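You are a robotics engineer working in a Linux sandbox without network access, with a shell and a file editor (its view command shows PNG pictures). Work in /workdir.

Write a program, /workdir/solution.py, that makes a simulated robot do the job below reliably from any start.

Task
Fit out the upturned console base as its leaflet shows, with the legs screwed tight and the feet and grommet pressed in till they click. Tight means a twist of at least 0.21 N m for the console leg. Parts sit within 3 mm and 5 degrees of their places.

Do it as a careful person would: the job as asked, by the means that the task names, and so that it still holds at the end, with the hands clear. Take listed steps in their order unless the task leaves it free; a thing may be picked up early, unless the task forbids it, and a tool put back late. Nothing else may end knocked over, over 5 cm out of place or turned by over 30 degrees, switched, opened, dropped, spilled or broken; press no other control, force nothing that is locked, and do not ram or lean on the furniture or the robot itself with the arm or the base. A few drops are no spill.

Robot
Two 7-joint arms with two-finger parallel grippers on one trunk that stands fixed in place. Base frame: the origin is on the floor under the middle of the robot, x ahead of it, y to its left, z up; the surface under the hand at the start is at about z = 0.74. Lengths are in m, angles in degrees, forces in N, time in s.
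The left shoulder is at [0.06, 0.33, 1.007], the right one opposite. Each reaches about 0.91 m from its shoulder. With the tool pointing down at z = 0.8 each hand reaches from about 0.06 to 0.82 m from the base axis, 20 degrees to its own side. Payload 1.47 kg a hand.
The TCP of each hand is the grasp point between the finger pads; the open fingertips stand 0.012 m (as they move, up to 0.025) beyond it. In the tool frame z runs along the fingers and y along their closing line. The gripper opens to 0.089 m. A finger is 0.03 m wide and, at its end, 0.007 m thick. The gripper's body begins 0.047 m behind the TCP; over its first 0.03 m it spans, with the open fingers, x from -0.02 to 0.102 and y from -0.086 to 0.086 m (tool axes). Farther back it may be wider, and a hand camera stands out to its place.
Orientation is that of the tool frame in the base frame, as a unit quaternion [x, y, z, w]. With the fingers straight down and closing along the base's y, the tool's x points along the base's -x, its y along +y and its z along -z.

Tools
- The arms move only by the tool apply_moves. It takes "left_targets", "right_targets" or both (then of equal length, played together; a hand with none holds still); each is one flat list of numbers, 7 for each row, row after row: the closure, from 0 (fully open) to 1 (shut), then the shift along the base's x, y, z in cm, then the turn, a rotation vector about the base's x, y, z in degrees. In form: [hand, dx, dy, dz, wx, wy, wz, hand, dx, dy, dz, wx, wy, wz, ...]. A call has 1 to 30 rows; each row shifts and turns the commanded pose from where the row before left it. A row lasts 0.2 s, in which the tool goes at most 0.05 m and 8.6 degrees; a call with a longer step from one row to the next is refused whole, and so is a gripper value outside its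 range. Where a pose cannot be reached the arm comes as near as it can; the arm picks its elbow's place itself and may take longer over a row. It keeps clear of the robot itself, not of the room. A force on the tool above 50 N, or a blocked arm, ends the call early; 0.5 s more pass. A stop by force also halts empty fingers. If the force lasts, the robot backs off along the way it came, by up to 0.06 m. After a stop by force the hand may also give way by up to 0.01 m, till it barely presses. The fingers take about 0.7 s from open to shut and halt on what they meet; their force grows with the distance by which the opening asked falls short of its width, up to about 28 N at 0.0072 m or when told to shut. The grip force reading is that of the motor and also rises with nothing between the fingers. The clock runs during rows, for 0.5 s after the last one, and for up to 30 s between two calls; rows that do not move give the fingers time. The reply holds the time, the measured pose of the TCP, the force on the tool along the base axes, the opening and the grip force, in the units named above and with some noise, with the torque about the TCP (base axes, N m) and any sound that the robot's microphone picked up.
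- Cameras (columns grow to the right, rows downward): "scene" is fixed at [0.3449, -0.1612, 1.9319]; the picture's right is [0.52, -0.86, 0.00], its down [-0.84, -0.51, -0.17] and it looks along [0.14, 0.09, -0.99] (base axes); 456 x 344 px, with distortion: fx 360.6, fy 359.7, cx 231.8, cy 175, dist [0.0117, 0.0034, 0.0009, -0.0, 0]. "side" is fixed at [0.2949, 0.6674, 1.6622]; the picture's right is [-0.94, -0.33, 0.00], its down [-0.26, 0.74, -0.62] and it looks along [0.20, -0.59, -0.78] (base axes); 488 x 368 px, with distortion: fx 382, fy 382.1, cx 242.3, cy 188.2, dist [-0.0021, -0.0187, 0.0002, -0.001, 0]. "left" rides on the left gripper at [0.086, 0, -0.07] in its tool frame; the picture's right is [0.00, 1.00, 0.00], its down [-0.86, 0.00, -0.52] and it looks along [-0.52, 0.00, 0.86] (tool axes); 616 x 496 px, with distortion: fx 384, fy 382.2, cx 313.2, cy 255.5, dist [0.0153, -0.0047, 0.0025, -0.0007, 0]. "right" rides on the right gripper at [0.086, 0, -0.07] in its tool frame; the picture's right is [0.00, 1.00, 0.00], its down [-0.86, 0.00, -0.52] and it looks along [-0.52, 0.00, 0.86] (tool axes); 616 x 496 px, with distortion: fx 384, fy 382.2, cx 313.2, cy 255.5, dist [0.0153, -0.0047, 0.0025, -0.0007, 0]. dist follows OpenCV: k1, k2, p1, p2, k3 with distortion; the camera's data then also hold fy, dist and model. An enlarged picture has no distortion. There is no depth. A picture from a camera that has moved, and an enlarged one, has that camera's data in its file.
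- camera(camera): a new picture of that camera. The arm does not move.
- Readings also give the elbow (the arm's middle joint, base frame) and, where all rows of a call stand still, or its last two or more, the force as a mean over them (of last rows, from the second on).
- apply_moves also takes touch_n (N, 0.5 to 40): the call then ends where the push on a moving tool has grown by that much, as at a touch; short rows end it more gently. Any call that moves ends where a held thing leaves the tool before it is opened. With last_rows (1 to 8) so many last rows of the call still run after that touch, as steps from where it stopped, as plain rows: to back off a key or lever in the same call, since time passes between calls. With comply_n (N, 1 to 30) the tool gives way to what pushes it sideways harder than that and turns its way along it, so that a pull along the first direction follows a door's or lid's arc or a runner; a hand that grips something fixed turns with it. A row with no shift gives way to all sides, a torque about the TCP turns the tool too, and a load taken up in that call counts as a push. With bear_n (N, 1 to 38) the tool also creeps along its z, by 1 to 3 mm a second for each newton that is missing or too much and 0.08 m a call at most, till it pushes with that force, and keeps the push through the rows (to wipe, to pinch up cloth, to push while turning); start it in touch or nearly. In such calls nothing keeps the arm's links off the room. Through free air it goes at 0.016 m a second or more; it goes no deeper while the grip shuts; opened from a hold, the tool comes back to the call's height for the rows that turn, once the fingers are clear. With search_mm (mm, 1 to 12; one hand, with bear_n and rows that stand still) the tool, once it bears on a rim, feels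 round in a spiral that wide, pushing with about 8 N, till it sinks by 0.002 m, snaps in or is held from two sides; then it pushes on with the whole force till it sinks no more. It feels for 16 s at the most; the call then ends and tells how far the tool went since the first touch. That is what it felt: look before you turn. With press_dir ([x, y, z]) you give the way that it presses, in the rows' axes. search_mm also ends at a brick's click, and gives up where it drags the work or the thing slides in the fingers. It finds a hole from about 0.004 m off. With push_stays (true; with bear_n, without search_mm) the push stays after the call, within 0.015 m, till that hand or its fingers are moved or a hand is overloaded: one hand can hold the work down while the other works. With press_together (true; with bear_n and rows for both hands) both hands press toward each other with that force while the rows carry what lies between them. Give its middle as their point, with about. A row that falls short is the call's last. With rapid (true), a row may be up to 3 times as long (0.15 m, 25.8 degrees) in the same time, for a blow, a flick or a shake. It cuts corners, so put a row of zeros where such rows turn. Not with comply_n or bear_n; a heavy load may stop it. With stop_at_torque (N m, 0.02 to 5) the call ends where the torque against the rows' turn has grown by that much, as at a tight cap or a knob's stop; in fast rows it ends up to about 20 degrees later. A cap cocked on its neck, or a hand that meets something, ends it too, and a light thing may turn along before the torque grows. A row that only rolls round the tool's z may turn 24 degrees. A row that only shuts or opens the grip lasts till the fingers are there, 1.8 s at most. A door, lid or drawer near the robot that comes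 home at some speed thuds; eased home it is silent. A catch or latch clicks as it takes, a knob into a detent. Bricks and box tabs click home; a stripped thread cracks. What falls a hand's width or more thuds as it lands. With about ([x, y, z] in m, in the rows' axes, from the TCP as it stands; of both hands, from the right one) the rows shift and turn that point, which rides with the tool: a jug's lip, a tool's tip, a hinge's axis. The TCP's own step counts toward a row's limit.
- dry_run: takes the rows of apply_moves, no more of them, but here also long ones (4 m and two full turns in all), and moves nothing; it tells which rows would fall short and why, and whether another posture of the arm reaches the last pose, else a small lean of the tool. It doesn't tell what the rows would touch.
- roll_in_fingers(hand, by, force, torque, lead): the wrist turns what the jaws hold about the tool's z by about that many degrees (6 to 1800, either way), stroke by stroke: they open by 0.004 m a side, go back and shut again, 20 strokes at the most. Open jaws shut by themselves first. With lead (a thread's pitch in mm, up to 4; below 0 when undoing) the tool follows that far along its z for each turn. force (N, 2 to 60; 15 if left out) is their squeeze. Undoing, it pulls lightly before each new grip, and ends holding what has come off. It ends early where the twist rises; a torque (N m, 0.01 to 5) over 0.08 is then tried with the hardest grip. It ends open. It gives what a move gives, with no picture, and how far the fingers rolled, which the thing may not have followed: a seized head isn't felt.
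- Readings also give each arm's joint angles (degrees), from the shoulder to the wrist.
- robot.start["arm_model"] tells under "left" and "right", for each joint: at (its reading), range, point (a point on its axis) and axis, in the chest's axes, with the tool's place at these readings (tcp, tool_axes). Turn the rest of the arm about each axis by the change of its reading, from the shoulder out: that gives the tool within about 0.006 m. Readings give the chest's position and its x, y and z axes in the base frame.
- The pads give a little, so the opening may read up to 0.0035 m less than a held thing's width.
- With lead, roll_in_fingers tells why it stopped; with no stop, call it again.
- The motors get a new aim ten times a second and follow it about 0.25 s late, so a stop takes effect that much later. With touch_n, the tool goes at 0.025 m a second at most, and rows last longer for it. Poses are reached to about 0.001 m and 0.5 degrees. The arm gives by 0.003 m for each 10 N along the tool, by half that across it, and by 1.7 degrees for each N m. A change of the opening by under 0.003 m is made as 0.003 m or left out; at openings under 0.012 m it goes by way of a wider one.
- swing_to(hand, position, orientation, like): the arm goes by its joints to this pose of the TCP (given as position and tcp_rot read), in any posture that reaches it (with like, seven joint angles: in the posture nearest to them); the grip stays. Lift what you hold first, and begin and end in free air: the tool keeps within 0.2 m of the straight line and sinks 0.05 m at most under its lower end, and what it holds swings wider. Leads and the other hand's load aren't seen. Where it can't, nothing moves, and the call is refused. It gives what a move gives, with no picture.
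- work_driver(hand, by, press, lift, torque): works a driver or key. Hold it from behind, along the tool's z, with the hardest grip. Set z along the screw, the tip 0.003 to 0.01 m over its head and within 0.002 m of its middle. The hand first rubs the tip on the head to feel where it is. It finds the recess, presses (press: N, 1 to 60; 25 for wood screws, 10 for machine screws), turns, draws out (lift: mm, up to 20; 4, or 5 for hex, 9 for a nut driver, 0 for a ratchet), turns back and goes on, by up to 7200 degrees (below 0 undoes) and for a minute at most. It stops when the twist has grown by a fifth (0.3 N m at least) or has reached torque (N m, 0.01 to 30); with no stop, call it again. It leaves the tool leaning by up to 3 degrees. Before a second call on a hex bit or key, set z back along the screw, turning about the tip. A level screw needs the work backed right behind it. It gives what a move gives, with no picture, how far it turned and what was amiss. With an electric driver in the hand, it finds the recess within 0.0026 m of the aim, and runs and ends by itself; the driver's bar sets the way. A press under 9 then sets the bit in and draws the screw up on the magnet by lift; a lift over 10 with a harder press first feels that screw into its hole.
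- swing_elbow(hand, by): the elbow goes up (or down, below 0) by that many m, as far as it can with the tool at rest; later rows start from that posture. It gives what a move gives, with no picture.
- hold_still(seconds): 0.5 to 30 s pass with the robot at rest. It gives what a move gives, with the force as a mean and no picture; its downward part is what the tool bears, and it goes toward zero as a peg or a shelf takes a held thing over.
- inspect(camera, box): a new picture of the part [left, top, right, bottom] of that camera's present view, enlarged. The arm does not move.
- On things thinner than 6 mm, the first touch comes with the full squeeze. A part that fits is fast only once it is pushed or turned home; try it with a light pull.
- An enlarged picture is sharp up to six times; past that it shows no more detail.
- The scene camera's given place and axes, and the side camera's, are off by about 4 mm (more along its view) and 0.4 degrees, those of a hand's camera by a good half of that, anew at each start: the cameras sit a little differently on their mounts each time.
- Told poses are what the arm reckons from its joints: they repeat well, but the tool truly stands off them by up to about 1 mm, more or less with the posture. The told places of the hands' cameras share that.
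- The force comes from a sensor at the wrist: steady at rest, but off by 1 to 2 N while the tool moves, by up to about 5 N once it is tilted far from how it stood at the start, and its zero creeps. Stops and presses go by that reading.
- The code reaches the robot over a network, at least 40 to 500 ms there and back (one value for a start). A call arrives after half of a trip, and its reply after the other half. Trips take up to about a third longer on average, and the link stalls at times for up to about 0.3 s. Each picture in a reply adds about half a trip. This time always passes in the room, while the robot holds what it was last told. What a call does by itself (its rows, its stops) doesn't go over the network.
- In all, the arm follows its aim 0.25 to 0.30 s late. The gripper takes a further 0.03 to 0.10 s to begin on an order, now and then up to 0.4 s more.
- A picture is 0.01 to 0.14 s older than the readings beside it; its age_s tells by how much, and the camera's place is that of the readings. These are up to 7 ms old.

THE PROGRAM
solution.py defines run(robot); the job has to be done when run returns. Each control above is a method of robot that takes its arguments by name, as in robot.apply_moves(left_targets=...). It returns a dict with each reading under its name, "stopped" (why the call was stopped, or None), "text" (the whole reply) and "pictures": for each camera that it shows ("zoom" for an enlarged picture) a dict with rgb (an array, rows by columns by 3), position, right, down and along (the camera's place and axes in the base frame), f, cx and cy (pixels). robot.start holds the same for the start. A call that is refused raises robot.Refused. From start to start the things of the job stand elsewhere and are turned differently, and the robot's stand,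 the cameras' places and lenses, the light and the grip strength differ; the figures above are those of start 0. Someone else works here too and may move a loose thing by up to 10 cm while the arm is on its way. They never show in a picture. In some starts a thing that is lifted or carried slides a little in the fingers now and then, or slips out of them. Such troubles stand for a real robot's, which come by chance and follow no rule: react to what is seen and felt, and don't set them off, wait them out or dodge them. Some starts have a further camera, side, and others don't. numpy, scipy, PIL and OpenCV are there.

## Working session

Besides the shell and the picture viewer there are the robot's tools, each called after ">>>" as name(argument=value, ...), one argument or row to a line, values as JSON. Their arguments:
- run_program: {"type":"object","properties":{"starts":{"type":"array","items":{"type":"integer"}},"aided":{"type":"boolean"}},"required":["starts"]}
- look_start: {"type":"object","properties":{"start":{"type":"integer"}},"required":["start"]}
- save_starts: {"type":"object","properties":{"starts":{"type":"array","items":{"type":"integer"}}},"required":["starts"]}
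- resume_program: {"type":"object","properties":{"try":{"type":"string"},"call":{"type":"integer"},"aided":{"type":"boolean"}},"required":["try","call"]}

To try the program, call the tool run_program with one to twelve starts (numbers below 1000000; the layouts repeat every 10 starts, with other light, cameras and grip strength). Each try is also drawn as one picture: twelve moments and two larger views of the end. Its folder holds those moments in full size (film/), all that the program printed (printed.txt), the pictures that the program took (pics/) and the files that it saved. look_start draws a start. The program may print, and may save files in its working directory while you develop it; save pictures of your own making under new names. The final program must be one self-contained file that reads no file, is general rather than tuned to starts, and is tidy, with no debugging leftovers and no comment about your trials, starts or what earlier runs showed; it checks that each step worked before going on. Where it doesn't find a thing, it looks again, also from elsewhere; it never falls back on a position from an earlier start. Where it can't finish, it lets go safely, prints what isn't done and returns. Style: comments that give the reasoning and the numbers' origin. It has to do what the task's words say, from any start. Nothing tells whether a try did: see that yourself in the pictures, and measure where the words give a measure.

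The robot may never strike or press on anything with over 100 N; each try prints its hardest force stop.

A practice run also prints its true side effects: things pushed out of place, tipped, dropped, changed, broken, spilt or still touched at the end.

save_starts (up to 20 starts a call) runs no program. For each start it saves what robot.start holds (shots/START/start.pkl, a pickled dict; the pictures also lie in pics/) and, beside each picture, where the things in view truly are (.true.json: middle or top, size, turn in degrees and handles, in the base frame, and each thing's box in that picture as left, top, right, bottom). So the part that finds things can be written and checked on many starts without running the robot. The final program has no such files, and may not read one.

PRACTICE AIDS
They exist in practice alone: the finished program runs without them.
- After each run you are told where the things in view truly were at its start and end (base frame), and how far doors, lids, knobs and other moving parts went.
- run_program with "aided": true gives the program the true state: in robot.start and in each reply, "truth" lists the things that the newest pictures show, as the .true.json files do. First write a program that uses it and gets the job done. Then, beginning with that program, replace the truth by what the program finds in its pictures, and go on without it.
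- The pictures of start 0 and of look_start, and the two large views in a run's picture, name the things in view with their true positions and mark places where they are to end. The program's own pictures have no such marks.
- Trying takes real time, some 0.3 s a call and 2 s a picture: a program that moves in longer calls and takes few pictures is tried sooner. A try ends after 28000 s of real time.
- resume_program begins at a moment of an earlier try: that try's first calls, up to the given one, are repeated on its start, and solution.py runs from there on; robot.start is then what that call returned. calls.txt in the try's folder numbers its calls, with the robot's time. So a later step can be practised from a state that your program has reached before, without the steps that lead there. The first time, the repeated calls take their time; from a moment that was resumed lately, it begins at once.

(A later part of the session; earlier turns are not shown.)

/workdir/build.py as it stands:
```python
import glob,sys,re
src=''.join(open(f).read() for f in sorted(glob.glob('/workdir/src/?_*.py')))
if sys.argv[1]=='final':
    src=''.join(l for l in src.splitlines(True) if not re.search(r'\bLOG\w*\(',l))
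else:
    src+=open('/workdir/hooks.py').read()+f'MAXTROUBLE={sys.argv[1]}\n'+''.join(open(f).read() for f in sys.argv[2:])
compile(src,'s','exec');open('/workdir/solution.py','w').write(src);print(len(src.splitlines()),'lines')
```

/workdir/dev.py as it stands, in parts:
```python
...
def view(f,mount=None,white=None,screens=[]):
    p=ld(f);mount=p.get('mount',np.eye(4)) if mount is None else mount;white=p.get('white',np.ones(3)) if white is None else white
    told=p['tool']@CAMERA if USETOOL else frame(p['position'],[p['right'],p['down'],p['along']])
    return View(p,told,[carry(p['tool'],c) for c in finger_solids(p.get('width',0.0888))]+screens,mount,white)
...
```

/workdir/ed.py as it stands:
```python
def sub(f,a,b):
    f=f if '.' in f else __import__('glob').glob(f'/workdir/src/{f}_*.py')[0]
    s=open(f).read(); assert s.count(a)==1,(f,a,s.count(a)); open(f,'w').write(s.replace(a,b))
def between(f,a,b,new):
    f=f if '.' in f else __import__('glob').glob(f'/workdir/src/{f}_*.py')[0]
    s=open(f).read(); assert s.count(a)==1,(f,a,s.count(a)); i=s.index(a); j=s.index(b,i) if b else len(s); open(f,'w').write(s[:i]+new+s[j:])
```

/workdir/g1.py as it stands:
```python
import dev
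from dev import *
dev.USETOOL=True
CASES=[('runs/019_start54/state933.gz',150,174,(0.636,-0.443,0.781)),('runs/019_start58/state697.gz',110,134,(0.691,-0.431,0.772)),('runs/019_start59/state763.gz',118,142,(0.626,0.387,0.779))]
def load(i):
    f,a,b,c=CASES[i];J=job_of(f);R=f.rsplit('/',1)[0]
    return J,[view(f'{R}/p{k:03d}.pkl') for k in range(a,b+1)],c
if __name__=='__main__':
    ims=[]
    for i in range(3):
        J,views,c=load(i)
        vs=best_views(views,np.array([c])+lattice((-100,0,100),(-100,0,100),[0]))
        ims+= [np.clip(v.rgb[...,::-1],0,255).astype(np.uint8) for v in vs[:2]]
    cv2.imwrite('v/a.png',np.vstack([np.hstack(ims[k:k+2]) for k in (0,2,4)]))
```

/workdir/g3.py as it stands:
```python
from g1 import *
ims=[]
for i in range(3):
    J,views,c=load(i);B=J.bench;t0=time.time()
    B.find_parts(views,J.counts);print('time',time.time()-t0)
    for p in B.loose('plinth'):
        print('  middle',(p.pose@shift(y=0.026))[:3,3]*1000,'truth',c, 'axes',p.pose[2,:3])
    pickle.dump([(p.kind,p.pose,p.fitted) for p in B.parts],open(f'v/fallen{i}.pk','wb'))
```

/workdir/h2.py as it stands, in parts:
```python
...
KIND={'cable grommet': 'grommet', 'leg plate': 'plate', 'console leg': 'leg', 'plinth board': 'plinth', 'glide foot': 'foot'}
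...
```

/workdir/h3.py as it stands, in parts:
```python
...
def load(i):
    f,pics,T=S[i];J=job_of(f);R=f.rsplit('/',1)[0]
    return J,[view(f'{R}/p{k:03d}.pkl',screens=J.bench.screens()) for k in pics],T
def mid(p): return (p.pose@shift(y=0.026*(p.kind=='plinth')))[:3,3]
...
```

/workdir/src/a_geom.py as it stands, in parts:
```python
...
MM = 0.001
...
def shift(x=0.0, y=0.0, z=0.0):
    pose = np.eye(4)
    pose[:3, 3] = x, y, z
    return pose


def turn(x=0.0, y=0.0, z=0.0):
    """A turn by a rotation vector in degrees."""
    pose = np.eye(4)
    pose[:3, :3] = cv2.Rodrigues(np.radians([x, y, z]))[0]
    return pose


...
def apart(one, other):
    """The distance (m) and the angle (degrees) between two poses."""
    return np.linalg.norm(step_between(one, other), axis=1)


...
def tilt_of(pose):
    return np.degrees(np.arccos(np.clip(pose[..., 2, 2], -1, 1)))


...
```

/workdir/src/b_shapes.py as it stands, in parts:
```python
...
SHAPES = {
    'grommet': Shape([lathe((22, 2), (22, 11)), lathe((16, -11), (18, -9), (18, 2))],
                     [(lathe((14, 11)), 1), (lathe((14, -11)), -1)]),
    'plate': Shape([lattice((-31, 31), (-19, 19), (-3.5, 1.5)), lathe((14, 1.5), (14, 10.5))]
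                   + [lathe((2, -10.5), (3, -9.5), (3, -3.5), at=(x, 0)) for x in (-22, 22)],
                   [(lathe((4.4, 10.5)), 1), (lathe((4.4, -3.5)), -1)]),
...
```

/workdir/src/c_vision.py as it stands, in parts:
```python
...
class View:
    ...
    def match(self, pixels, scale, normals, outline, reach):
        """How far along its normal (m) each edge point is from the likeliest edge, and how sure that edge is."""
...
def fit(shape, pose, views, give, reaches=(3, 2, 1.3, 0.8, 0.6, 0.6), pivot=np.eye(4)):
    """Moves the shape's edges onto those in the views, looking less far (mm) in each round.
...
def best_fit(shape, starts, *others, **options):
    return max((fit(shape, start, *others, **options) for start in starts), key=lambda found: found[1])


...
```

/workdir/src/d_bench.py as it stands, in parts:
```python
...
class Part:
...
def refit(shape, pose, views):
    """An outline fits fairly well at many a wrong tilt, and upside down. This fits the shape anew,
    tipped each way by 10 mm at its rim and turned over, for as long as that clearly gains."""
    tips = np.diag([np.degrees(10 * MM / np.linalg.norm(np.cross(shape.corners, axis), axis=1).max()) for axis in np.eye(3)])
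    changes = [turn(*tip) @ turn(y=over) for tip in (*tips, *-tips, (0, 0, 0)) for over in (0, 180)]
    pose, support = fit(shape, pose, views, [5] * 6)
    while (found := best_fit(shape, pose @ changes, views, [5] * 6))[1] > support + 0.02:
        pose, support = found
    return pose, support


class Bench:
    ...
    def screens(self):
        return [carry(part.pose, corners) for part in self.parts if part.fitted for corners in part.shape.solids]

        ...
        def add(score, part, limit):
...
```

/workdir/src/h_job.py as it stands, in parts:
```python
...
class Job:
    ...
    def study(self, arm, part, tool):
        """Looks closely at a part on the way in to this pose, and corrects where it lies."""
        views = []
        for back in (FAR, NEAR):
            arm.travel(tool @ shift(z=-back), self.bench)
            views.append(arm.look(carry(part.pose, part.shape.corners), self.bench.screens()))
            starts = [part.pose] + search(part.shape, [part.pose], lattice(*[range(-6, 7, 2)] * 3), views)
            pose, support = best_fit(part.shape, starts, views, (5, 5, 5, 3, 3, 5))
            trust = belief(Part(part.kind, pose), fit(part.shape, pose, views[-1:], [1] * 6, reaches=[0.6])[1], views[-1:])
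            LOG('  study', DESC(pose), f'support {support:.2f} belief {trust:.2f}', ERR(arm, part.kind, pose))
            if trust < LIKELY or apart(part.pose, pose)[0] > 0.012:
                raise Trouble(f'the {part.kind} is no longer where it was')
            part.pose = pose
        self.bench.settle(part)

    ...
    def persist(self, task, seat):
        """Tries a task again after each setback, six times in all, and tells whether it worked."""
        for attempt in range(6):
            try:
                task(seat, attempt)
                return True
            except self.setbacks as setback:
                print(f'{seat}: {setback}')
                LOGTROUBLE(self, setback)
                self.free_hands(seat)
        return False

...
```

```bash
cd /workdir && cat > h8.py <<'E'
from h3 import *
import re
dev.LOG=lambda *a:None
def steps(kind,pose,views):
    shape=SHAPES[kind]
    tips = np.diag([np.degrees(10 * MM / np.linalg.norm(np.cross(shape.corners, axis), axis=1).max()) for axis in np.eye(3)])
    changes = [turn(*tip) @ turn(y=over) for tip in (*tips, *-tips, (0, 0, 0)) for over in (0, 180)]
    pose, support = fit(shape, pose, views, [5] * 6);st=[(pose,support)]
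    while (found := best_fit(shape, pose @ changes, views, [5] * 6))[1] > support + 0.02:
        pose, support = found;st.append(found)
    return st
C=[]
for R in sorted(glob.glob('runs/028*')):
    L=[re.match(r'\d+s c\d+ p(\d+) study \[(.*?)\] h(\S+) t(\S+) support (\S+) belief (\S+) err \[(.*?)\]',l) for l in open(R+'/log.txt')]
    L=[m for m in L if m];k=0
    while k<len(L)-1:
        a,b=L[k],L[k+1]
        if int(b[1])==int(a[1])+1 and float(a[6])>0.45: C.append((R,int(a[1]),np.array(b[2].split(),float)*MM,float(b[3]),float(b[4]),np.array(b[7].split(),float)*MM));k+=2
        else: k+=1
print(len(C));seen=set();rng=np.random.default_rng(0)
for n,(R,p,c,h,t,e) in list(enumerate(C))[int(sys.argv[1])::2]:
    T=ld(f'{R}/p{p+1:03d}.pkl')['truth'];tr=min((x for x in T if x['name'] in KIND),key=lambda x:np.linalg.norm(c-e-x['centre']));kind=KIND[tr['name']]
    if (R,str(tr['centre'])) in seen: continue
    seen.add((R,str(tr['centre'])))
    vs=[view(f'{R}/p{k:03d}.pkl') for k in (p,p+1)]
    P=best_fit(SHAPES[kind],[shift(*c)@turn(z=h)@turn(*(t*np.array(a))) for a in ((1,0,0),(-1,0,0),(0,1,0),(0,-1,0))],vs,[5]*6)[0]
    f=lambda st:' > '.join(f"{np.linalg.norm(mid(Part(kind,q))-tr['centre'])/MM:.1f} t{tilt_of(q):.0f} s{s:.2f}" for q,s in st)
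    t0=time.time();st=steps(kind,P,vs);dt=time.time()-t0
    if len(st)>1 or abs(tilt_of(st[-1][0])-tr['tilt'])>6: print(R[-2:],p,kind,tr['tilt'],f(st),f'{dt:.1f}s',flush=True)
    if kind in('foot','grommet') and n%3==0:
        for W in (turn(z=rng.uniform(0,360))@turn(x=35),turn(y=180)):
            s2=steps(kind,st[-1][0]@W,vs);print('   from wrong',R[-2:],p,kind,tr['tilt'],f(s2),flush=True)
E
(OMP_NUM_THREADS=1 timeout 560 python h8.py 0 > v/o1.txt 2>&1 & OMP_NUM_THREADS=1 timeout 560 python h8.py 1 > v/o2.txt 2>&1; wait; cat v/o1.txt v/o2.txt | cut -c1-150)
```

```text
172
   from wrong 70 24 grommet 0 3.7 t26 s0.65 > 1.1 t1 s0.95
   from wrong 70 24 grommet 0 6.6 t177 s0.38 > 1.0 t0 s0.95
   from wrong 70 146 foot 0 2.2 t33 s0.70 > 0.6 t0 s0.91
   from wrong 70 146 foot 0 8.2 t180 s0.63 > 0.6 t0 s0.92
   from wrong 71 41 grommet 0 2.5 t31 s0.51 > 0.6 t0 s0.94
   from wrong 71 41 grommet 0 6.4 t177 s0.39 > 0.6 t0 s0.95
   from wrong 71 154 foot 0 2.2 t17 s0.66 > 0.6 t0 s0.90
   from wrong 71 154 foot 0 8.4 t180 s0.64 > 0.7 t0 s0.91
   from wrong 72 36 grommet 0 4.1 t23 s0.83 > 1.5 t1 s0.95
   from wrong 72 36 grommet 0 1.7 t177 s0.38 > 1.5 t1 s0.95
72 234 plinth 19 4.6 t19 s0.75 > 5.5 t160 s0.80 0.7s
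   from wrong 72 286 foot 0 1.9 t31 s0.71 > 0.9 t0 s0.90
   from wrong 72 286 foot 0 8.7 t180 s0.67 > 1.0 t0 s0.90
   from wrong 73 28 grommet 0 1.7 t38 s0.38 > 1.0 t16 s0.66 > 1.3 t1 s0.96
   from wrong 73 28 grommet 0 8.5 t178 s0.37 > 1.3 t0 s0.96
   from wrong 73 210 foot 0 2.4 t14 s0.75 > 2.5 t0 s0.91
   from wrong 73 210 foot 0 9.5 t179 s0.64 > 2.6 t1 s0.91
73 243 foot 35 1.5 t28 s0.83 > 1.7 t34 s0.94 0.3s
   from wrong 74 41 grommet 0 3.4 t28 s0.66 > 0.6 t1 s0.94
   from wrong 74 41 grommet 0 7.5 t177 s0.43 > 0.7 t1 s0.94
74 82 plate 180 1.8 t1 s0.62 > 0.8 t179 s0.83 0.4s
74 127 plate 180 1.2 t1 s0.61 > 1.1 t179 s0.81 0.4s
   from wrong 76 67 grommet 0 3.8 t29 s0.69 > 1.0 t1 s0.96
   from wrong 76 67 grommet 0 8.6 t178 s0.39 > 0.8 t1 s0.96
76 151 plate 31 8.3 t171 s0.37 > 6.1 t20 s0.44 0.4s
   from wrong 77 24 grommet 0 3.0 t21 s0.85 > 1.3 t1 s0.96
   from wrong 77 24 grommet 0 5.1 t178 s0.35 > 1.2 t1 s0.96
172
   from wrong 70 173 foot 35 3.9 t22 s0.57 > 0.4 t34 s0.88
   from wrong 70 173 foot 35 8.1 t145 s0.60 > 1.7 t28 s0.70 > 0.5 t34 s0.89
   from wrong 71 181 foot 0 2.6 t31 s0.75 > 0.8 t0 s0.90
   from wrong 71 181 foot 0 6.6 t165 s0.58 > 0.8 t0 s0.90
72 53 grommet 161 1.1 t160 s0.82 > 1.1 t160 s0.84 0.4s
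72 182 leg 90 1.2 t94 s0.74 > 1.1 t90 s0.79 0.4s
   from wrong 72 260 foot 0 2.4 t32 s0.71 > 1.5 t0 s0.92
   from wrong 72 260 foot 0 7.3 t163 s0.61 > 1.6 t0 s0.92
   from wrong 72 314 foot 180 1.2 t152 s0.53 > 0.8 t179 s0.86
   from wrong 72 314 foot 180 5.9 t5 s0.56 > 0.8 t179 s0.87
73 54 plate 22 64.3 t1 s0.45 0.2s
   from wrong 73 196 foot 35 1.6 t55 s0.26 > 1.1 t34 s0.84
   from wrong 73 196 foot 35 7.3 t153 s0.29 > 1.1 t34 s0.86
73 239 foot 35 2.0 t6 s0.74 > 1.4 t35 s0.90 0.3s
   from wrong 73 274 foot 34 4.6 t67 s0.25 > 0.8 t34 s0.93
   from wrong 73 274 foot 34 5.4 t162 s0.43 > 0.8 t34 s0.93
74 67 plate 180 2.6 t1 s0.64 > 1.5 t179 s0.79 0.4s
74 112 plate 180 1.9 t1 s0.64 > 1.3 t179 s0.78 0.4s
   from wrong 76 43 grommet 75 3.4 t38 s0.43 > 4.7 t25 s0.47
   from wrong 76 43 grommet 75 8.3 t108 s0.40 > 0.6 t75 s0.90
76 114 plate 31 5.4 t172 s0.33 > 2.3 t27 s0.55 > 0.7 t31 s0.85 0.6s
```

```bash
cd /workdir && python - <<'E'
from ed import *
sub('d','''turned over, for as long as that clearly gains."""''','''turned over, for as long as that gains more than glints could."""''')
sub('d','> support + 0.02:','> support + 0.07:')
sub('h','''            pose, support = best_fit(part.shape, starts, views, (5, 5, 5, 3, 3, 5))
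''','''            pose, support = refit(part.shape, best_fit(part.shape, starts, views, (5, 5, 5, 3, 3, 5))[0], views)
''')
sub('h','apart(part.pose, pose)[0] > 0.012','apart(part.pose, pose)[0] > 0.015')
sub('h','six times in all','eight times in all')
sub('h','for attempt in range(6)','for attempt in range(8)')
sub('g1.py',"view(f'{R}/p{k:03d}.pkl')","view(f'{R}/p{k:03d}.pkl',screens=J.bench.screens())")
E
python build.py 14; (OMP_NUM_THREADS=1 python g3.py 2>&1 | grep -v "^found" > v/o1.txt &  OMP_NUM_THREADS=1 timeout 570 python c6.py runs/006_start{20,21,22,23,4,25,6,27,8,29} > v/o2.txt 2>&1; wait; cat v/o1.txt; cat v/o2.txt | sed 's/mm//g' | cut -c1-330)
```

```text
1590 lines
time 7.814551115036011
  middle [620.07 416.57 775.  ] truth (0.636, -0.443, 0.781) axes [0. 0. 1.]
  middle [ 636.34 -442.5   781.2 ] truth (0.636, -0.443, 0.781) axes [0.   0.91 0.41]
time 8.765315771102905
  middle [724.28 397.13 770.19] truth (0.691, -0.431, 0.772) axes [0. 0. 1.]
  middle [ 691.52 -432.3   772.32] truth (0.691, -0.431, 0.772) axes [-0.01  1.    0.  ]
time 8.244695901870728
  middle [624.69 388.05 779.11] truth (0.626, 0.387, 0.779) axes [-0.01  0.96  0.29]
runs/006_start20 15 time 1.0 20.2 wall -0.5332
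   gro 0.73 2.1 0d | leg 0.59 2.9 -4d | leg 0.62 1.0 0d | leg 0.64 2.3 0d | leg 0.58 3.0 -4d | foo 0.74 1.6 0d | foo 0.71 1.6 0d | foo 0.74 1.7 4d | foo 0.78 1.8 0d | pla 0.76 2.0 0d | pla 0.65 2.7 0d | pla 0.72 1.1 0d | pla 0.70 2.2 0d | pli 0.65 2.0 0d | pli 0.72 2.1 0d
runs/006_start21 15 time 0.8 13.8 wall -0.5327
   gro 0.78 1.7 5d | leg 0.69 2.0 0d | leg 0.64 0.8 0d | leg 0.63 2.1 5d | leg 0.65 4.3 0d !!! | foo 0.75 2.1 0d | foo 0.76 1.5 0d | foo 0.75 2.0 0d | foo 0.77 1.5 0d | pla 0.72 1.7 0d | pla 0.74 2.5 0d | pla 0.70 2.2 0d | pla 0.74 3.1 0d | pli 0.71 0.6 0d | pli 0.70 1.4 0d
runs/006_start22 15 time 0.8 11.4 wall -0.5333
   gro 0.69 1.5 0d | leg 0.67 1.8 0d | leg 0.65 1.3 0d | leg 0.66 2.6 0d | leg 0.57 2.1 0d | foo 0.75 2.0 0d | foo 0.76 1.2 0d | foo 0.82 2.1 0d | foo 0.75 1.0 4d | pla 0.74 1.9 0d | pla 0.72 1.6 0d | pla 0.75 1.1 1d | pla 0.77 1.5 -0d | pli 0.71 1.8 0d | pli 0.71 1.9 0d
runs/006_start23 15 time 0.8 11.0 wall -0.5301
   gro 0.78 1.4 0d | leg 0.66 1.0 0d | leg 0.65 0.6 0d | leg 0.63 1.3 0d | leg 0.59 1.4 0d | foo 0.78 1.5 0d | foo 0.81 1.3 0d | foo 0.77 1.6 0d | foo 0.78 1.5 0d | pla 0.73 0.8 0d | pla 0.77 0.1 0d | pla 0.76 0.6 0d | pla 0.79 1.6 0d | pli 0.74 1.3 0d | pli 0.71 1.5 0d
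runs/006_start4 15 time 1.2 21.8 wall -0.5315
   gro 0.73 1.7 0d | leg 0.71 1.8 0d | leg 0.68 1.1 0d | leg 0.63 1.6 0d | leg 0.66 1.7 0d | foo 0.76 0.5 10d | foo 0.75 1.2 0d | foo 0.77 0.2 0d | foo 0.78 1.1 0d | pla 0.77 0.6 0d | pla 0.75 0.9 3d | pla 0.73 2.1 2d | pla 0.79 1.2 0d | pli 0.74 1.7 0d | pli 0.69 1.5 0d
runs/006_start25 15 time 0.8 9.4 wall -0.5318
   gro 0.76 1.3 0d | leg 0.70 1.3 0d | leg 0.64 1.5 0d | leg 0.71 1.7 0d | leg 0.68 2.4 6d | foo 0.76 2.0 0d | foo 0.77 2.3 0d | foo 0.83 1.3 0d | foo 0.78 1.8 0d | pla 0.75 1.9 0d | pla 0.74 2.2 0d | pla 0.74 1.9 0d | pla 0.76 0.8 0d | pli 0.74 1.6 0d | pli 0.71 2.0 0d
runs/006_start6 15 time 0.9 13.0 wall -0.5331
   gro 0.78 1.0 1d | leg 0.62 1.2 0d | leg 0.66 0.8 0d | leg 0.66 1.7 0d | leg 0.64 2.2 0d | foo 0.77 1.1 0d | foo 0.77 0.5 6d | foo 0.77 0.2 0d | foo 0.76 1.5 7d | pla 0.75 1.0 0d | pla 0.76 0.9 0d | pla 0.78 2.1 0d | pla 0.75 1.4 0d | pli 0.76 0.9 0d | pli 0.73 2.1 0d
runs/006_start27 15 time 0.8 10.6 wall -0.5322
   gro 0.70 1.6 0d | leg 0.66 0.5 0d | leg 0.75 1.5 0d | leg 0.66 0.8 0d | leg 0.71 2.4 0d | foo 0.77 1.5 0d | foo 0.85 1.6 0d | foo 0.77 1.8 0d | foo 0.73 0.9 9d | pla 0.77 1.2 0d | pla 0.81 0.8 0d | pla 0.79 1.3 0d | pla 0.77 0.5 0d | pli 0.71 1.4 0d | pli 0.74 2.2 0d
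runs/006_start8 15 time 1.2 9.4 wall -0.5317
   gro 0.80 1.0 0d | leg 0.67 0.4 0d | leg 0.70 0.7 0d | leg 0.70 0.6 0d | leg 0.68 1.0 0d | foo 0.78 0.3 0d | foo 0.78 0.6 0d | foo 0.82 0.7 0d | foo 0.77 0.7 0d | pla 0.76 0.3 0d | pla 0.76 0.7 0d | pla 0.74 0.5 0d | pla 0.74 1.2 0d | pli 0.75 1.2 0d | pli 0.74 0.7 0d
runs/006_start29 15 time 0.8 12.4 wall -0.533
   gro 0.78 1.6 0d | leg 0.63 0.6 0d | leg 0.64 1.2 0d | leg 0.64 0.4 0d | leg 0.62 2.1 0d | foo 0.75 0.6 0d | foo 0.75 2.9 0d | foo 0.77 1.0 0d | foo 0.78 0.7 0d | pla 0.71 1.9 0d | pla 0.74 1.1 0d | pla 0.71 0.6 0d | pla 0.74 0.8 0d | pli 0.73 0.8 0d | pli 0.72 1.6 0d
```

```bash
cd /workdir && cat stress.py lg.sh && python build.py 24 stress.py
```

```text
# test hook: lets parts go in mid-carry
_rng = None; _armed = [False]
_swing, _fill = Arm.swing_to, Job.fill
def _fill2(self, seat, attempt):
    global _rng
    if _rng is None: _rng = np.random.default_rng(int(abs(self.robot.start['pictures']['left']['rgb'].astype(int).sum())) % 100000)
    if attempt == 0: _armed[0] = _rng.random() < PDROP[seat.kind]
    return _fill(self, seat, attempt)
def _swing2(self, pose, angles):
    if self.part and _armed[0] and _rng.random() < 0.75:
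        _armed[0] = False
        f = _rng.uniform(0.1, 1.0); q = self.read('joint angles') * (1 - f) + f * angles
        _swing(self, self.chain(q[None])[0][0], q)
        LOG('DROP', self.part.kind, DESC(self.held))
        kind, self.part = self.part.kind, None
        self.jaws(self.opening + 0.008)
        raise Trouble(f'test drop')
    return _swing(self, pose, angles)
Arm.swing_to, Job.fill = _swing2, _fill2
PDROP = dict(grommet=0.7, plate=0.4, leg=0.4, plinth=0.5, foot=0.4)
#!/bin/bash
# brief log: lg.sh RUN [pattern]
for d in runs/$1*; do echo "== $d"; grep -E "${2:-TROUBLE|SLID|HEARD|STOPPED|dropped}" $d/log.txt | sed 's/\[ /[/g; s/ \]/]/g; s/support/s/; s/belief/b/' | cut -c1-${3:-200}; done
1611 lines
```

>>> run_program(
  starts=[70,71,72,73,74,75,76,77],
  aided=true,
)

```text
start 70: the program ran to its end; ended at 2454 s after 1508 calls; force stops 0; side effects: none; picture: runs/029_start70/film.png
truly, at the start (base frame, m): leg plate middle [0.319, 0.116, 0.751], turned -22.0 degrees; leg plate middle [0.434, -0.078, 0.751], turned -14.0 degrees; leg plate middle [0.742, 0.159, 0.751], turned 166.0 degrees; leg plate middle [0.51, -0.35, 0.755], turned -90.0 degrees; plinth board middle [0.62, 0.416, 0.775], turned 180.0 degrees; plinth board middle [0.62, -0.456, 0.775], turned 0.0 degrees; console leg middle [0.429, -0.002, 0.756], turned -127.0 degrees; glide foot middle [0.764, 0.285, 0.751], turned -63.0 degrees; console leg middle [0.38, -0.454, 0.756], turned 41.0 degrees; glide foot middle [0.414, -0.197, 0.751], turned -173.0 degrees; console leg middle [0.721, 0.056, 0.756], turned -125.0 degrees; glide foot middle [0.325, 0.042, 0.751], turned 126.0 degrees; console leg middle [0.811, -0.274, 0.756], turned -156.0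 degrees; glide foot middle [0.324, -0.21, 0.751], turned -179.0 degrees; cable grommet middle [0.743, -0.361, 0.751], turned -119.0 degrees; console base middle [0.585, -0.02, 0.773], turned -90.0 degrees
truly, at the end (base frame, m): leg plate middle [0.54, -0.115, 0.773], turned -91.0 degrees; leg plate middle [0.629, 0.075, 0.773], turned -90.0 degrees; leg plate middle [0.54, 0.075, 0.773], turned 90.0 degrees; leg plate middle [0.63, -0.115, 0.773], turned -90.0 degrees; plinth board middle [0.641, -0.019, 0.801], turned 90.0 degrees; plinth board middle [0.529, -0.02, 0.801], turned -90.0 degrees; console leg middle [0.63, -0.115, 0.814], turned 15.0 degrees; glide foot middle [0.54, 0.075, 0.845], turned -81.0 degrees; glide foot middle [0.54, -0.115, 0.845], turned -140.0 degrees; console leg middle [0.54, 0.075, 0.814], turned -162.0 degrees; glide foot middle [0.63, 0.075, 0.845], turned 133.0 degrees; console leg middle [0.54, -0.115, 0.814], turned 105.0 degrees; glide foot middle [0.63, -0.115, 0.845], turned 166.0 degrees; cable grommet middle [0.585, -0.02, 0.768], turned -83.0 degrees
far left leg: test drop
near left leg: test drop
far plinth: the plinth slipped out of the right hand
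far plinth: the plinth slipped out of the left hand
far plinth: the fingers met something on their way to the plinth
near right foot: test drop
near left foot: test drop
The console base is fitted out.

start 71: the program ran to its end; ended at 2933 s after 2199 calls; force stops 0; side effects: pl leg2 is still touched; picture: runs/029_start71/film.png
truly, at the start (base frame, m): leg plate middle [0.348, 0.201, 0.751], turned 55.0 degrees; leg plate middle [0.762, -0.243, 0.751], turned 132.0 degrees; leg plate middle [0.408, -0.114, 0.751], turned 36.0 degrees; leg plate middle [0.877, -0.39, 0.751], turned 136.0 degrees; plinth board middle [0.62, 0.316, 0.775], turned 180.0 degrees; plinth board middle [0.62, -0.556, 0.775], turned 0.0 degrees; console leg middle [0.613, 0.249, 0.768], turned -172.0 degrees; glide foot middle [0.391, 0.086, 0.751], turned 155.0 degrees; console leg middle [0.768, -0.14, 0.756], turned 117.0 degrees; glide foot middle [0.38, -0.247, 0.751], turned -48.0 degrees; console leg middle [0.44, 0.009, 0.756], turned -82.0 degrees; glide foot middle [0.735, 0.096, 0.751], turned -85.0 degrees; console leg middle [0.611, -0.408, 0.768], turned -26.0 degrees; glide foot middle [0.452, -0.398, 0.751], turned -142.0 degrees; cable grommet middle [0.745, -0.38, 0.754], turned -90.0 degrees; console base middle [0.585, -0.12, 0.773], turned -90.0 degrees
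truly, at the end (base frame, m): leg plate middle [0.63, -0.025, 0.773], turned 90.0 degrees; leg plate middle [0.54, -0.215, 0.773], turned 90.0 degrees; leg plate middle [0.63, -0.215, 0.773], turned 90.0 degrees; leg plate middle [0.54, -0.024, 0.773], turned 90.0 degrees; plinth board middle [0.62, 0.316, 0.775], turned 180.0 degrees; plinth board middle [0.62, -0.556, 0.775], turned 0.0 degrees; console leg middle [0.63, -0.215, 0.814], turned -78.0 degrees; glide foot middle [0.42, 0.133, 0.751], turned 158.0 degrees; console leg middle [0.63, -0.025, 0.814], turned 178.0 degrees; glide foot middle [0.338, -0.277, 0.751], turned -41.0 degrees; console leg middle [0.172, 0.087, 0.749], turned 0.0 degrees; glide foot middle [0.735, 0.096, 0.751], turned -85.0 degrees; console leg middle [0.54, -0.215, 0.814], turned 127.0 degrees; glide foot middle [0.452, -0.398, 0.751], turned -142.0 degrees; cable grommet middle [0.585, -0.12, 0.768], turned -67.0 degrees; console base middle [0.585, -0.12, 0.773], turned -90.0 degrees
grommet: test drop
far left plate: test drop
far right leg: test drop
near right leg: test drop
far left leg: test drop
near left leg: test drop
near left leg: no leg is to be seen
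near left leg: no leg is to be seen
near left leg: no leg is to be seen
near left leg: no leg is to be seen
near left leg: no leg is to be seen
near left leg: no leg is to be seen
near left leg: no leg is to be seen
Not done: near left leg, far plinth, near plinth, far right foot, near right foot, far left foot, near left foot

start 72: the program ran to its end; ended at 3870 s after 2516 calls; force stops 0; side effects: pl foot0 is still touched; picture: runs/029_start72/film.png
truly, at the start (base frame, m): leg plate middle [0.371, 0.295, 0.751], turned -149.0 degrees; leg plate middle [0.404, -0.231, 0.751], turned 87.0 degrees; leg plate middle [0.719, 0.205, 0.753], turned -178.0 degrees; leg plate middle [0.442, -0.467, 0.75], turned 19.0 degrees; plinth board middle [0.62, 0.316, 0.775], turned 180.0 degrees; plinth board middle [0.62, -0.556, 0.775], turned 0.0 degrees; console leg middle [0.786, 0.109, 0.756], turned 9.0 degrees; glide foot middle [0.397, -0.064, 0.751], turned -2.0 degrees; console leg middle [0.745, -0.482, 0.756], turned 16.0 degrees; glide foot middle [0.763, -0.161, 0.751], turned 2.0 degrees; console leg middle [0.719, 0.048, 0.756], turned 71.0 degrees; glide foot middle [0.358, 0.16, 0.751], turned -49.0 degrees; console leg middle [0.618, -0.369, 0.768], turned -153.0 degrees; glide foot middle [0.587, -0.45, 0.753], turned -90.0 degrees; cable grommet middle [0.772, -0.308, 0.751], turned -33.0 degrees; console base middle [0.585, -0.12, 0.773], turned -90.0 degrees
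truly, at the end (base frame, m): leg plate middle [0.54, -0.025, 0.773], turned -90.0 degrees; leg plate middle [0.629, -0.215, 0.773], turned 89.0 degrees; leg plate middle [0.629, -0.025, 0.773], turned 90.0 degrees; leg plate middle [0.54, -0.215, 0.773], turned -91.0 degrees; plinth board middle [0.528, -0.12, 0.801], turned -90.0 degrees; plinth board middle [0.64, -0.119, 0.801], turned 90.0 degrees; console leg middle [0.539, -0.215, 0.814], turned -80.0 degrees; glide foot middle [0.064, -0.157, 0.753], turned 96.0 degrees; console leg middle [0.63, -0.025, 0.814], turned -119.0 degrees; glide foot middle [0.539, -0.215, 0.845], turned 177.0 degrees; console leg middle [0.54, -0.025, 0.814], turned -159.0 degrees; glide foot middle [0.63, -0.025, 0.845], turned -174.0 degrees; console leg middle [0.629, -0.215, 0.814], turned 63.0 degrees; glide foot middle [0.629, -0.215, 0.845], turned -66.0 degrees; cable grommet middle [0.585, -0.12, 0.768], turned -62.0 degrees; console base middle [0.585, -0.12, 0.773], turned -90.0 degrees
grommet: test drop
near right plate: test drop
far left plate: test drop
near left plate: test drop
near left leg: test drop
near plinth: test drop
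far right foot: test drop
near right foot: test drop
near left foot: no foot is to be seen
near left foot: no foot is to be seen
near left foot: no foot is to be seen
near left foot: no foot is to be seen
near left foot: no foot is in reach
near left foot: no foot is in reach
near left foot: no foot is to be seen
near left foot: no foot is to be seen
Not done: near left foot

start 73: the program ran to its end; ended at 2339 s after 1214 calls; force stops 0; side effects: none; picture: runs/029_start73/film.png
truly, at the start (base frame, m): leg plate middle [0.351, 0.117, 0.751], turned 32.0 degrees; leg plate middle [0.455, -0.205, 0.751], turned 31.0 degrees; leg plate middle [0.403, 0.248, 0.751], turned -150.0 degrees; leg plate middle [0.51, -0.35, 0.755], turned -90.0 degrees; plinth board middle [0.62, 0.416, 0.775], turned 180.0 degrees; plinth board middle [0.62, -0.456, 0.775], turned 0.0 degrees; console leg middle [0.76, 0.251, 0.756], turned -166.0 degrees; glide foot middle [0.587, 0.21, 0.753], turned -90.0 degrees; console leg middle [0.415, -0.332, 0.756], turned 81.0 degrees; glide foot middle [0.371, 0.009, 0.751], turned -48.0 degrees; console leg middle [0.661, 0.263, 0.768], turned -119.0 degrees; glide foot middle [0.745, 0.164, 0.751], turned 116.0 degrees; console leg middle [0.736, -0.198, 0.756], turned 128.0 degrees; glide foot middle [0.805, -0.353, 0.751], turned 42.0 degrees; cable grommet middle [0.774, -0.079, 0.751], turned 125.0 degrees; console base middle [0.585, -0.02, 0.773], turned -90.0 degrees
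truly, at the end (base frame, m): leg plate middle [0.63, 0.075, 0.773], turned 90.0 degrees; leg plate middle [0.54, 0.075, 0.773], turned -90.0 degrees; leg plate middle [0.54, -0.115, 0.773], turned -90.0 degrees; leg plate middle [0.63, -0.115, 0.773], turned -90.0 degrees; plinth board middle [0.528, -0.02, 0.801], turned -90.0 degrees; plinth board middle [0.642, -0.02, 0.801], turned 90.0 degrees; console leg middle [0.63, 0.075, 0.814], turned -59.0 degrees; glide foot middle [0.63, 0.075, 0.845], turned -106.0 degrees; console leg middle [0.63, -0.115, 0.814], turned 40.0 degrees; glide foot middle [0.63, -0.115, 0.845], turned -15.0 degrees; console leg middle [0.54, 0.075, 0.814], turned -41.0 degrees; glide foot middle [0.54, -0.115, 0.845], turned 78.0 degrees; console leg middle [0.54, -0.115, 0.814], turned 47.0 degrees; glide foot middle [0.54, 0.075, 0.845], turned 107.0 degrees; cable grommet middle [0.585, -0.02, 0.768], turned -52.0 degrees
grommet: the grommet is no longer where it was
near right leg: test drop
near plinth: test drop
far right foot: test drop
The console base is fitted out.

start 74: the program ran to its end; ended at 4749 s after 2873 calls; force stops 0; side effects: none; picture: runs/029_start74/film.png
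truly, at the start (base frame, m): leg plate middle [0.453, 0.181, 0.75], turned 98.0 degrees; leg plate middle [0.348, -0.338, 0.751], turned 2.0 degrees; leg plate middle [0.458, 0.302, 0.752], turned 63.0 degrees; leg plate middle [0.51, -0.35, 0.755], turned -90.0 degrees; plinth board middle [0.62, 0.416, 0.775], turned 180.0 degrees; plinth board middle [0.62, -0.456, 0.775], turned 0.0 degrees; console leg middle [0.605, 0.231, 0.768], turned -9.0 degrees; glide foot middle [0.405, 0.028, 0.751], turned -12.0 degrees; console leg middle [0.431, -0.243, 0.756], turned -108.0 degrees; glide foot middle [0.405, -0.097, 0.751], turned -170.0 degrees; console leg middle [0.661, 0.245, 0.768], turned 80.0 degrees; glide foot middle [0.749, 0.068, 0.751], turned 127.0 degrees; console leg middle [0.622, -0.199, 0.768], turned -84.0 degrees; glide foot middle [0.803, -0.339, 0.751], turned -4.0 degrees; cable grommet middle [0.74, -0.06, 0.751], turned -72.0 degrees; console base middle [0.585, -0.02, 0.773], turned -90.0 degrees
truly, at the end (base frame, m): leg plate middle [0.54, -0.115, 0.773], turned 89.0 degrees; leg plate middle [0.539, 0.075, 0.773], turned 90.0 degrees; leg plate middle [0.63, 0.075, 0.773], turned 90.0 degrees; leg plate middle [0.63, -0.115, 0.773], turned -90.0 degrees; plinth board middle [0.528, -0.02, 0.801], turned -90.0 degrees; plinth board middle [0.641, -0.019, 0.801], turned 90.0 degrees; console leg middle [0.63, 0.075, 0.814], turned -128.0 degrees; glide foot middle [0.539, -0.115, 0.845], turned -41.0 degrees; console leg middle [0.539, -0.115, 0.814], turned -15.0 degrees; glide foot middle [0.63, 0.075, 0.845], turned -154.0 degrees; console leg middle [0.54, 0.075, 0.814], turned 19.0 degrees; glide foot middle [0.629, -0.115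, 0.845], turned -161.0 degrees; console leg middle [0.629, -0.115, 0.814], turned -43.0 degrees; glide foot middle [0.567, -0.143, 0.792], turned -167.0 degrees; cable grommet middle [0.585, -0.02, 0.768], turned -53.0 degrees
grommet: test drop
grommet: the grommet slipped out of the left hand
near right plate: test drop
near left plate: test drop
far left leg: test drop
far left leg: the leg slipped out of the left hand
near left leg: the leg slipped out of the left hand
near left leg: the leg slipped out of the left hand
near right foot: the foot is no longer where it was
near right foot: test drop
near left foot: test drop
near left foot: no foot is to be seen
near left foot: no foot is to be seen
near left foot: no foot is to be seen
near left foot: no foot is to be seen
near left foot: no foot is to be seen
near left foot: no foot is to be seen
near left foot: no foot is to be seen
Not done: near left foot

start 75: the program ran to its end; ended at 2907 s after 2031 calls; force stops 0; side effects: pl leg3 is still touched; picture: runs/029_start75/film.png
truly, at the start (base frame, m): leg plate middle [0.418, -0.073, 0.751], turned 98.0 degrees; leg plate middle [0.324, -0.187, 0.751], turned 146.0 degrees; leg plate middle [0.346, 0.217, 0.751], turned 98.0 degrees; leg plate middle [0.456, -0.214, 0.751], turned 94.0 degrees; plinth board middle [0.62, 0.416, 0.775], turned 180.0 degrees; plinth board middle [0.62, -0.456, 0.775], turned 0.0 degrees; console leg middle [0.763, 0.255, 0.756], turned -110.0 degrees; glide foot middle [0.587, 0.21, 0.753], turned -90.0 degrees; console leg middle [0.567, -0.313, 0.768], turned -156.0 degrees; glide foot middle [0.397, 0.014, 0.751], turned -70.0 degrees; console leg middle [0.781, 0.144, 0.756], turned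 90.0 degrees; glide foot middle [0.417, 0.267, 0.751], turned -66.0 degrees; console leg middle [0.833, -0.299, 0.756], turned 138.0 degrees; glide foot middle [0.814, -0.409, 0.751], turned -154.0 degrees; cable grommet middle [0.731, -0.15, 0.751], turned -66.0 degrees; console base middle [0.585, -0.02, 0.773], turned -90.0 degrees
truly, at the end (base frame, m): leg plate middle [0.63, 0.075, 0.773], turned 90.0 degrees; leg plate middle [0.629, -0.115, 0.773], turned 90.0 degrees; leg plate middle [0.54, -0.115, 0.773], turned 90.0 degrees; leg plate middle [0.54, 0.075, 0.773], turned 90.0 degrees; plinth board middle [0.62, 0.416, 0.775], turned 180.0 degrees; plinth board middle [0.62, -0.456, 0.775], turned 0.0 degrees; console leg middle [0.63, -0.115, 0.814], turned 10.0 degrees; glide foot middle [0.587, 0.21, 0.753], turned -90.0 degrees; console leg middle [0.54, -0.115, 0.814], turned -150.0 degrees; glide foot middle [0.397, 0.014, 0.751], turned -70.0 degrees; console leg middle [0.63, 0.075, 0.814], turned -74.0 degrees; glide foot middle [0.417, 0.267, 0.751], turned -66.0 degrees; console leg middle [0.111, -0.445, 0.756], turned -141.0 degrees; glide foot middle [0.814, -0.409, 0.751], turned -154.0 degrees; cable grommet middle [0.585, -0.02, 0.768], turned -18.0 degrees
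grommet: test drop
far left plate: test drop
far right leg: test drop
near right leg: test drop
near right leg: the leg slipped out of the right hand
near left leg: no leg is to be seen
near left leg: no leg is to be seen
near left leg: no leg is to be seen
near left leg: no leg is to be seen
near left leg: no leg is to be seen
near left leg: no leg is to be seen
near left leg: no leg is to be seen
near left leg: no leg is to be seen
Not done: near left leg, far plinth, near plinth, far right foot, near right foot, far left foot, near left foot

start 76: the program ran to its end; ended at 1402 s after 1071 calls; force stops 0; side effects: none; picture: runs/029_start76/film.png
truly, at the start (base frame, m): leg plate middle [0.447, 0.238, 0.751], turned 38.0 degrees; leg plate middle [0.819, -0.308, 0.751], turned 180.0 degrees; leg plate middle [0.756, 0.227, 0.751], turned 149.0 degrees; leg plate middle [0.51, -0.3, 0.755], turned -90.0 degrees; plinth board middle [0.526, 0.457, 0.771], turned 6.0 degrees; plinth board middle [0.62, -0.406, 0.775], turned 0.0 degrees; console leg middle [0.433, 0.061, 0.756], turned -19.0 degrees; glide foot middle [0.369, 0.223, 0.751], turned -161.0 degrees; console leg middle [0.514, -0.183, 0.768], turned -173.0 degrees; glide foot middle [0.412, -0.163, 0.751], turned -112.0 degrees; console leg middle [0.569, 0.231, 0.768], turned -95.0 degrees; glide foot middle [0.735, 0.317, 0.751], turned -177.0 degrees; console leg middle [0.63, -0.213, 0.768], turned -145.0 degrees; glide foot middle [0.342, -0.303, 0.751], turned 23.0 degrees; cable grommet middle [0.743, -0.179, 0.752], turned -139.0 degrees; console base middle [0.585, 0.03, 0.773], turned -90.0 degrees
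truly, at the end (base frame, m): leg plate middle [0.518, 0.199, 0.756], turned 0.0 degrees; leg plate middle [0.63, 0.126, 0.773], turned 90.0 degrees; leg plate middle [0.54, -0.065, 0.773], turned 89.0 degrees; leg plate middle [0.63, -0.065, 0.773], turned -90.0 degrees; plinth board middle [0.526, 0.457, 0.771], turned 6.0 degrees; plinth board middle [0.62, -0.406, 0.775], turned 0.0 degrees; console leg middle [0.433, 0.061, 0.756], turned -19.0 degrees; glide foot middle [0.369, 0.223, 0.751], turned -161.0 degrees; console leg middle [0.514, -0.183, 0.768], turned -173.0 degrees; glide foot middle [0.412, -0.163, 0.751], turned -112.0 degrees; console leg middle [0.569, 0.231, 0.768], turned -95.0 degrees; glide foot middle [0.735, 0.317, 0.751], turned -177.0 degrees; console leg middle [0.63, -0.213, 0.768], turned -145.0 degrees; glide foot middle [0.342, -0.303, 0.751], turned 23.0 degrees; cable grommet middle [0.585, 0.03, 0.768], turned -153.0 degrees
far left plate: test drop
near left plate: no plate is in reach
near left plate: no plate is in reach
near left plate: no plate is in reach
near left plate: no plate is in reach
near left plate: no plate is in reach
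near left plate: no plate is in reach
near left plate: no plate is in reach
near left plate: no plate is in reach
Not done: near left plate, far right leg, near right leg, far left leg, near left leg, far plinth, near plinth, far right foot, near right foot, far left foot, near left foot

start 77: the program ran to its end; ended at 3667 s after 2091 calls; force stops 0; side effects: none; picture: runs/029_start77/film.png
truly, at the start (base frame, m): leg plate middle [0.436, 0.303, 0.751], turned -43.0 degrees; leg plate middle [0.51, -0.25, 0.755], turned -90.0 degrees; leg plate middle [0.44, 0.034, 0.751], turned 125.0 degrees; leg plate middle [0.417, -0.196, 0.751], turned 40.0 degrees; plinth board middle [0.62, 0.416, 0.775], turned 180.0 degrees; plinth board middle [0.62, -0.456, 0.775], turned 0.0 degrees; console leg middle [0.527, 0.233, 0.768], turned 152.0 degrees; glide foot middle [0.555, 0.156, 0.753], turned 94.0 degrees; console leg middle [0.427, -0.334, 0.756], turned 153.0 degrees; glide foot middle [0.783, -0.378, 0.751], turned -145.0 degrees; console leg middle [0.73, 0.316, 0.756], turned 2.0 degrees; glide foot middle [0.587, 0.31, 0.753], turned -90.0 degrees; console leg middle [0.623, -0.266, 0.768], turned 120.0 degrees; glide foot middle [0.84, -0.268, 0.751], turned 12.0 degrees; cable grommet middle [0.756, 0.127, 0.751], turned 36.0 degrees; console base middle [0.585, -0.02, 0.773], turned -90.0 degrees
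truly, at the end (base frame, m): leg plate middle [0.54, -0.115, 0.773], turned -90.0 degrees; leg plate middle [0.63, 0.075, 0.773], turned -89.0 degrees; leg plate middle [0.54, 0.075, 0.773], turned 90.0 degrees; leg plate middle [0.63, -0.115, 0.773], turned 91.0 degrees; plinth board middle [0.62, 0.416, 0.775], turned 180.0 degrees; plinth board middle [0.62, -0.456, 0.775], turned 0.0 degrees; console leg middle [0.224, 0.471, 0.756], turned -71.0 degrees; glide foot middle [0.555, 0.156, 0.753], turned 94.0 degrees; console leg middle [0.54, -0.115, 0.814], turned -148.0 degrees; glide foot middle [0.783, -0.378, 0.751], turned -145.0 degrees; console leg middle [0.63, -0.115, 0.814], turned -5.0 degrees; glide foot middle [0.587, 0.31, 0.753], turned -90.0 degrees; console leg middle [0.63, 0.075, 0.814], turned 153.0 degrees; glide foot middle [0.84, -0.268, 0.751], turned 12.0 degrees; cable grommet middle [0.585, -0.02, 0.768], turned 96.0 degrees
grommet: test drop
far right plate: test drop
far right leg: test drop
far right leg: the leg slipped out of the left hand
near right leg: test drop
near left leg: no leg is to be seen
near left leg: no leg is to be seen
near left leg: no leg is to be seen
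near left leg: no leg is to be seen
near left leg: no leg is to be seen
near left leg: no leg is to be seen
near left leg: no leg is to be seen
near left leg: no leg is to be seen
Not done: near left leg, far plinth, near plinth, far right foot, near right foot, far left foot, near left foot
```

```bash
cd /workdir && python build.py 14 && for r in 019 026 028 029; do for d in runs/${r}_*; do grep -H "slipped" $d/log.txt | sed 's/runs.//; s/.log.txt//; s/TROUBLE the//; s/slipped out of the//; s/hand < persist//; s/fill deliver//; s/rows call//' ; done; done | cut -c1-120; ./lg.sh 029_start7[1257] "DROP (leg|foot)" 80
```

```text
1590 lines
019_start47:996s c534 p81  leg  left   hand_over bring travel move 
019_start47:1125s c654 p100  leg  right   insert bring travel swing swing swing_to call
019_start47:1396s c803 p123  plinth  right   pick_up move 
019_start54:500s c403 p68  plate  right   insert bring travel swing swing_to call
019_start54:1607s c933 p149  plinth  right   pick_up move 
019_start58:1484s c697 p109  plinth  right   insert bring travel move 
019_start59:1435s c763 p117  plinth  left   insert bring travel swing swing swing_to call
026_start64:1248s c547 p84  leg  left   set_down bring travel swing swing swing_to call
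026_start66:433s c290 p46  plate  right   set_down bring travel swing swing_to call
028_start70:455s c337 p54  leg  right  _fill2  pick_up move 
028_start73:344s c228 p35  plate  right  _fill2  insert bring travel swing _swing2 swing_to call
028_start75:889s c699 p117  leg  right  _fill2  set_down bring travel move 
028_start75:1079s c855 p145  leg  right  _fill2  pick_up move 
028_start75:1497s c1096 p186  leg  right  _fill2  pick_up move 
028_start76:535s c453 p74  plate  right  _fill2  insert bring travel swing _swing2 swing_to call
028_start76:1335s c1124 p188  leg  left  _fill2  set_down bring travel move 
028_start77:559s c351 p54  plate  right  _fill2  insert bring travel move 
029_start70:1411s c735 p119  plinth  right  _fill2  insert bring travel swing _swing2 swing_to call
029_start70:1526s c826 p134  plinth  left  _fill2  pick_up move 
029_start74:388s c259 p43  grommet  left  _fill2  insert bring travel swing _swing2 swing_to call
029_start74:1631s c941 p156  leg  left  _fill2  set_down bring travel move 
029_start74:1954s c1093 p182  leg  left  _fill2  set_down bring travel move 
029_start74:2170s c1239 p206  leg  left  _fill2  pick_up move 
029_start75:1208s c801 p134  leg  right  _fill2  pick_up move 
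029_start77:1061s c636 p105  leg  left  _fill2  set_down bring travel swing swing _swing2 swing_to call
== runs/029_start71
711s c540 p88 DROP leg [455.6 -118. 859.7] h-133.8 t39.0
1086s c763 p124 DROP leg [394.3 28.6 883.5] h13.5 t80.8
1426s c954 p154 DROP leg [373.8 -12.6 864.4] h59.9 t60.5
1828s c1199 p194 DROP leg [440.3 -16.6 886.2] h75.3 t35.9
== runs/029_start72
1514s c894 p141 DROP leg [663.8 33.7 856.3] h165.1 t85.2
2086s c1243 p197 DROP foot [484.7 -89.2 858.9] h7.9 t0.9
2277s c1380 p219 DROP foot [402.3 -131.4 829.5] h31.0 t0.3
== runs/029_start75
718s c517 p84 DROP leg [621.8 139.3 843.2] h-30.2 t59.6
1011s c646 p106 DROP leg [481.1 -153.2 851.8] h14.3 t34.6
== runs/029_start77
887s c534 p88 DROP leg [585.9 -254.9 837.7] h175.5 t90.0
1572s c874 p143 DROP leg [477.1 -45.3 867.3] h155.7 t25.2
```

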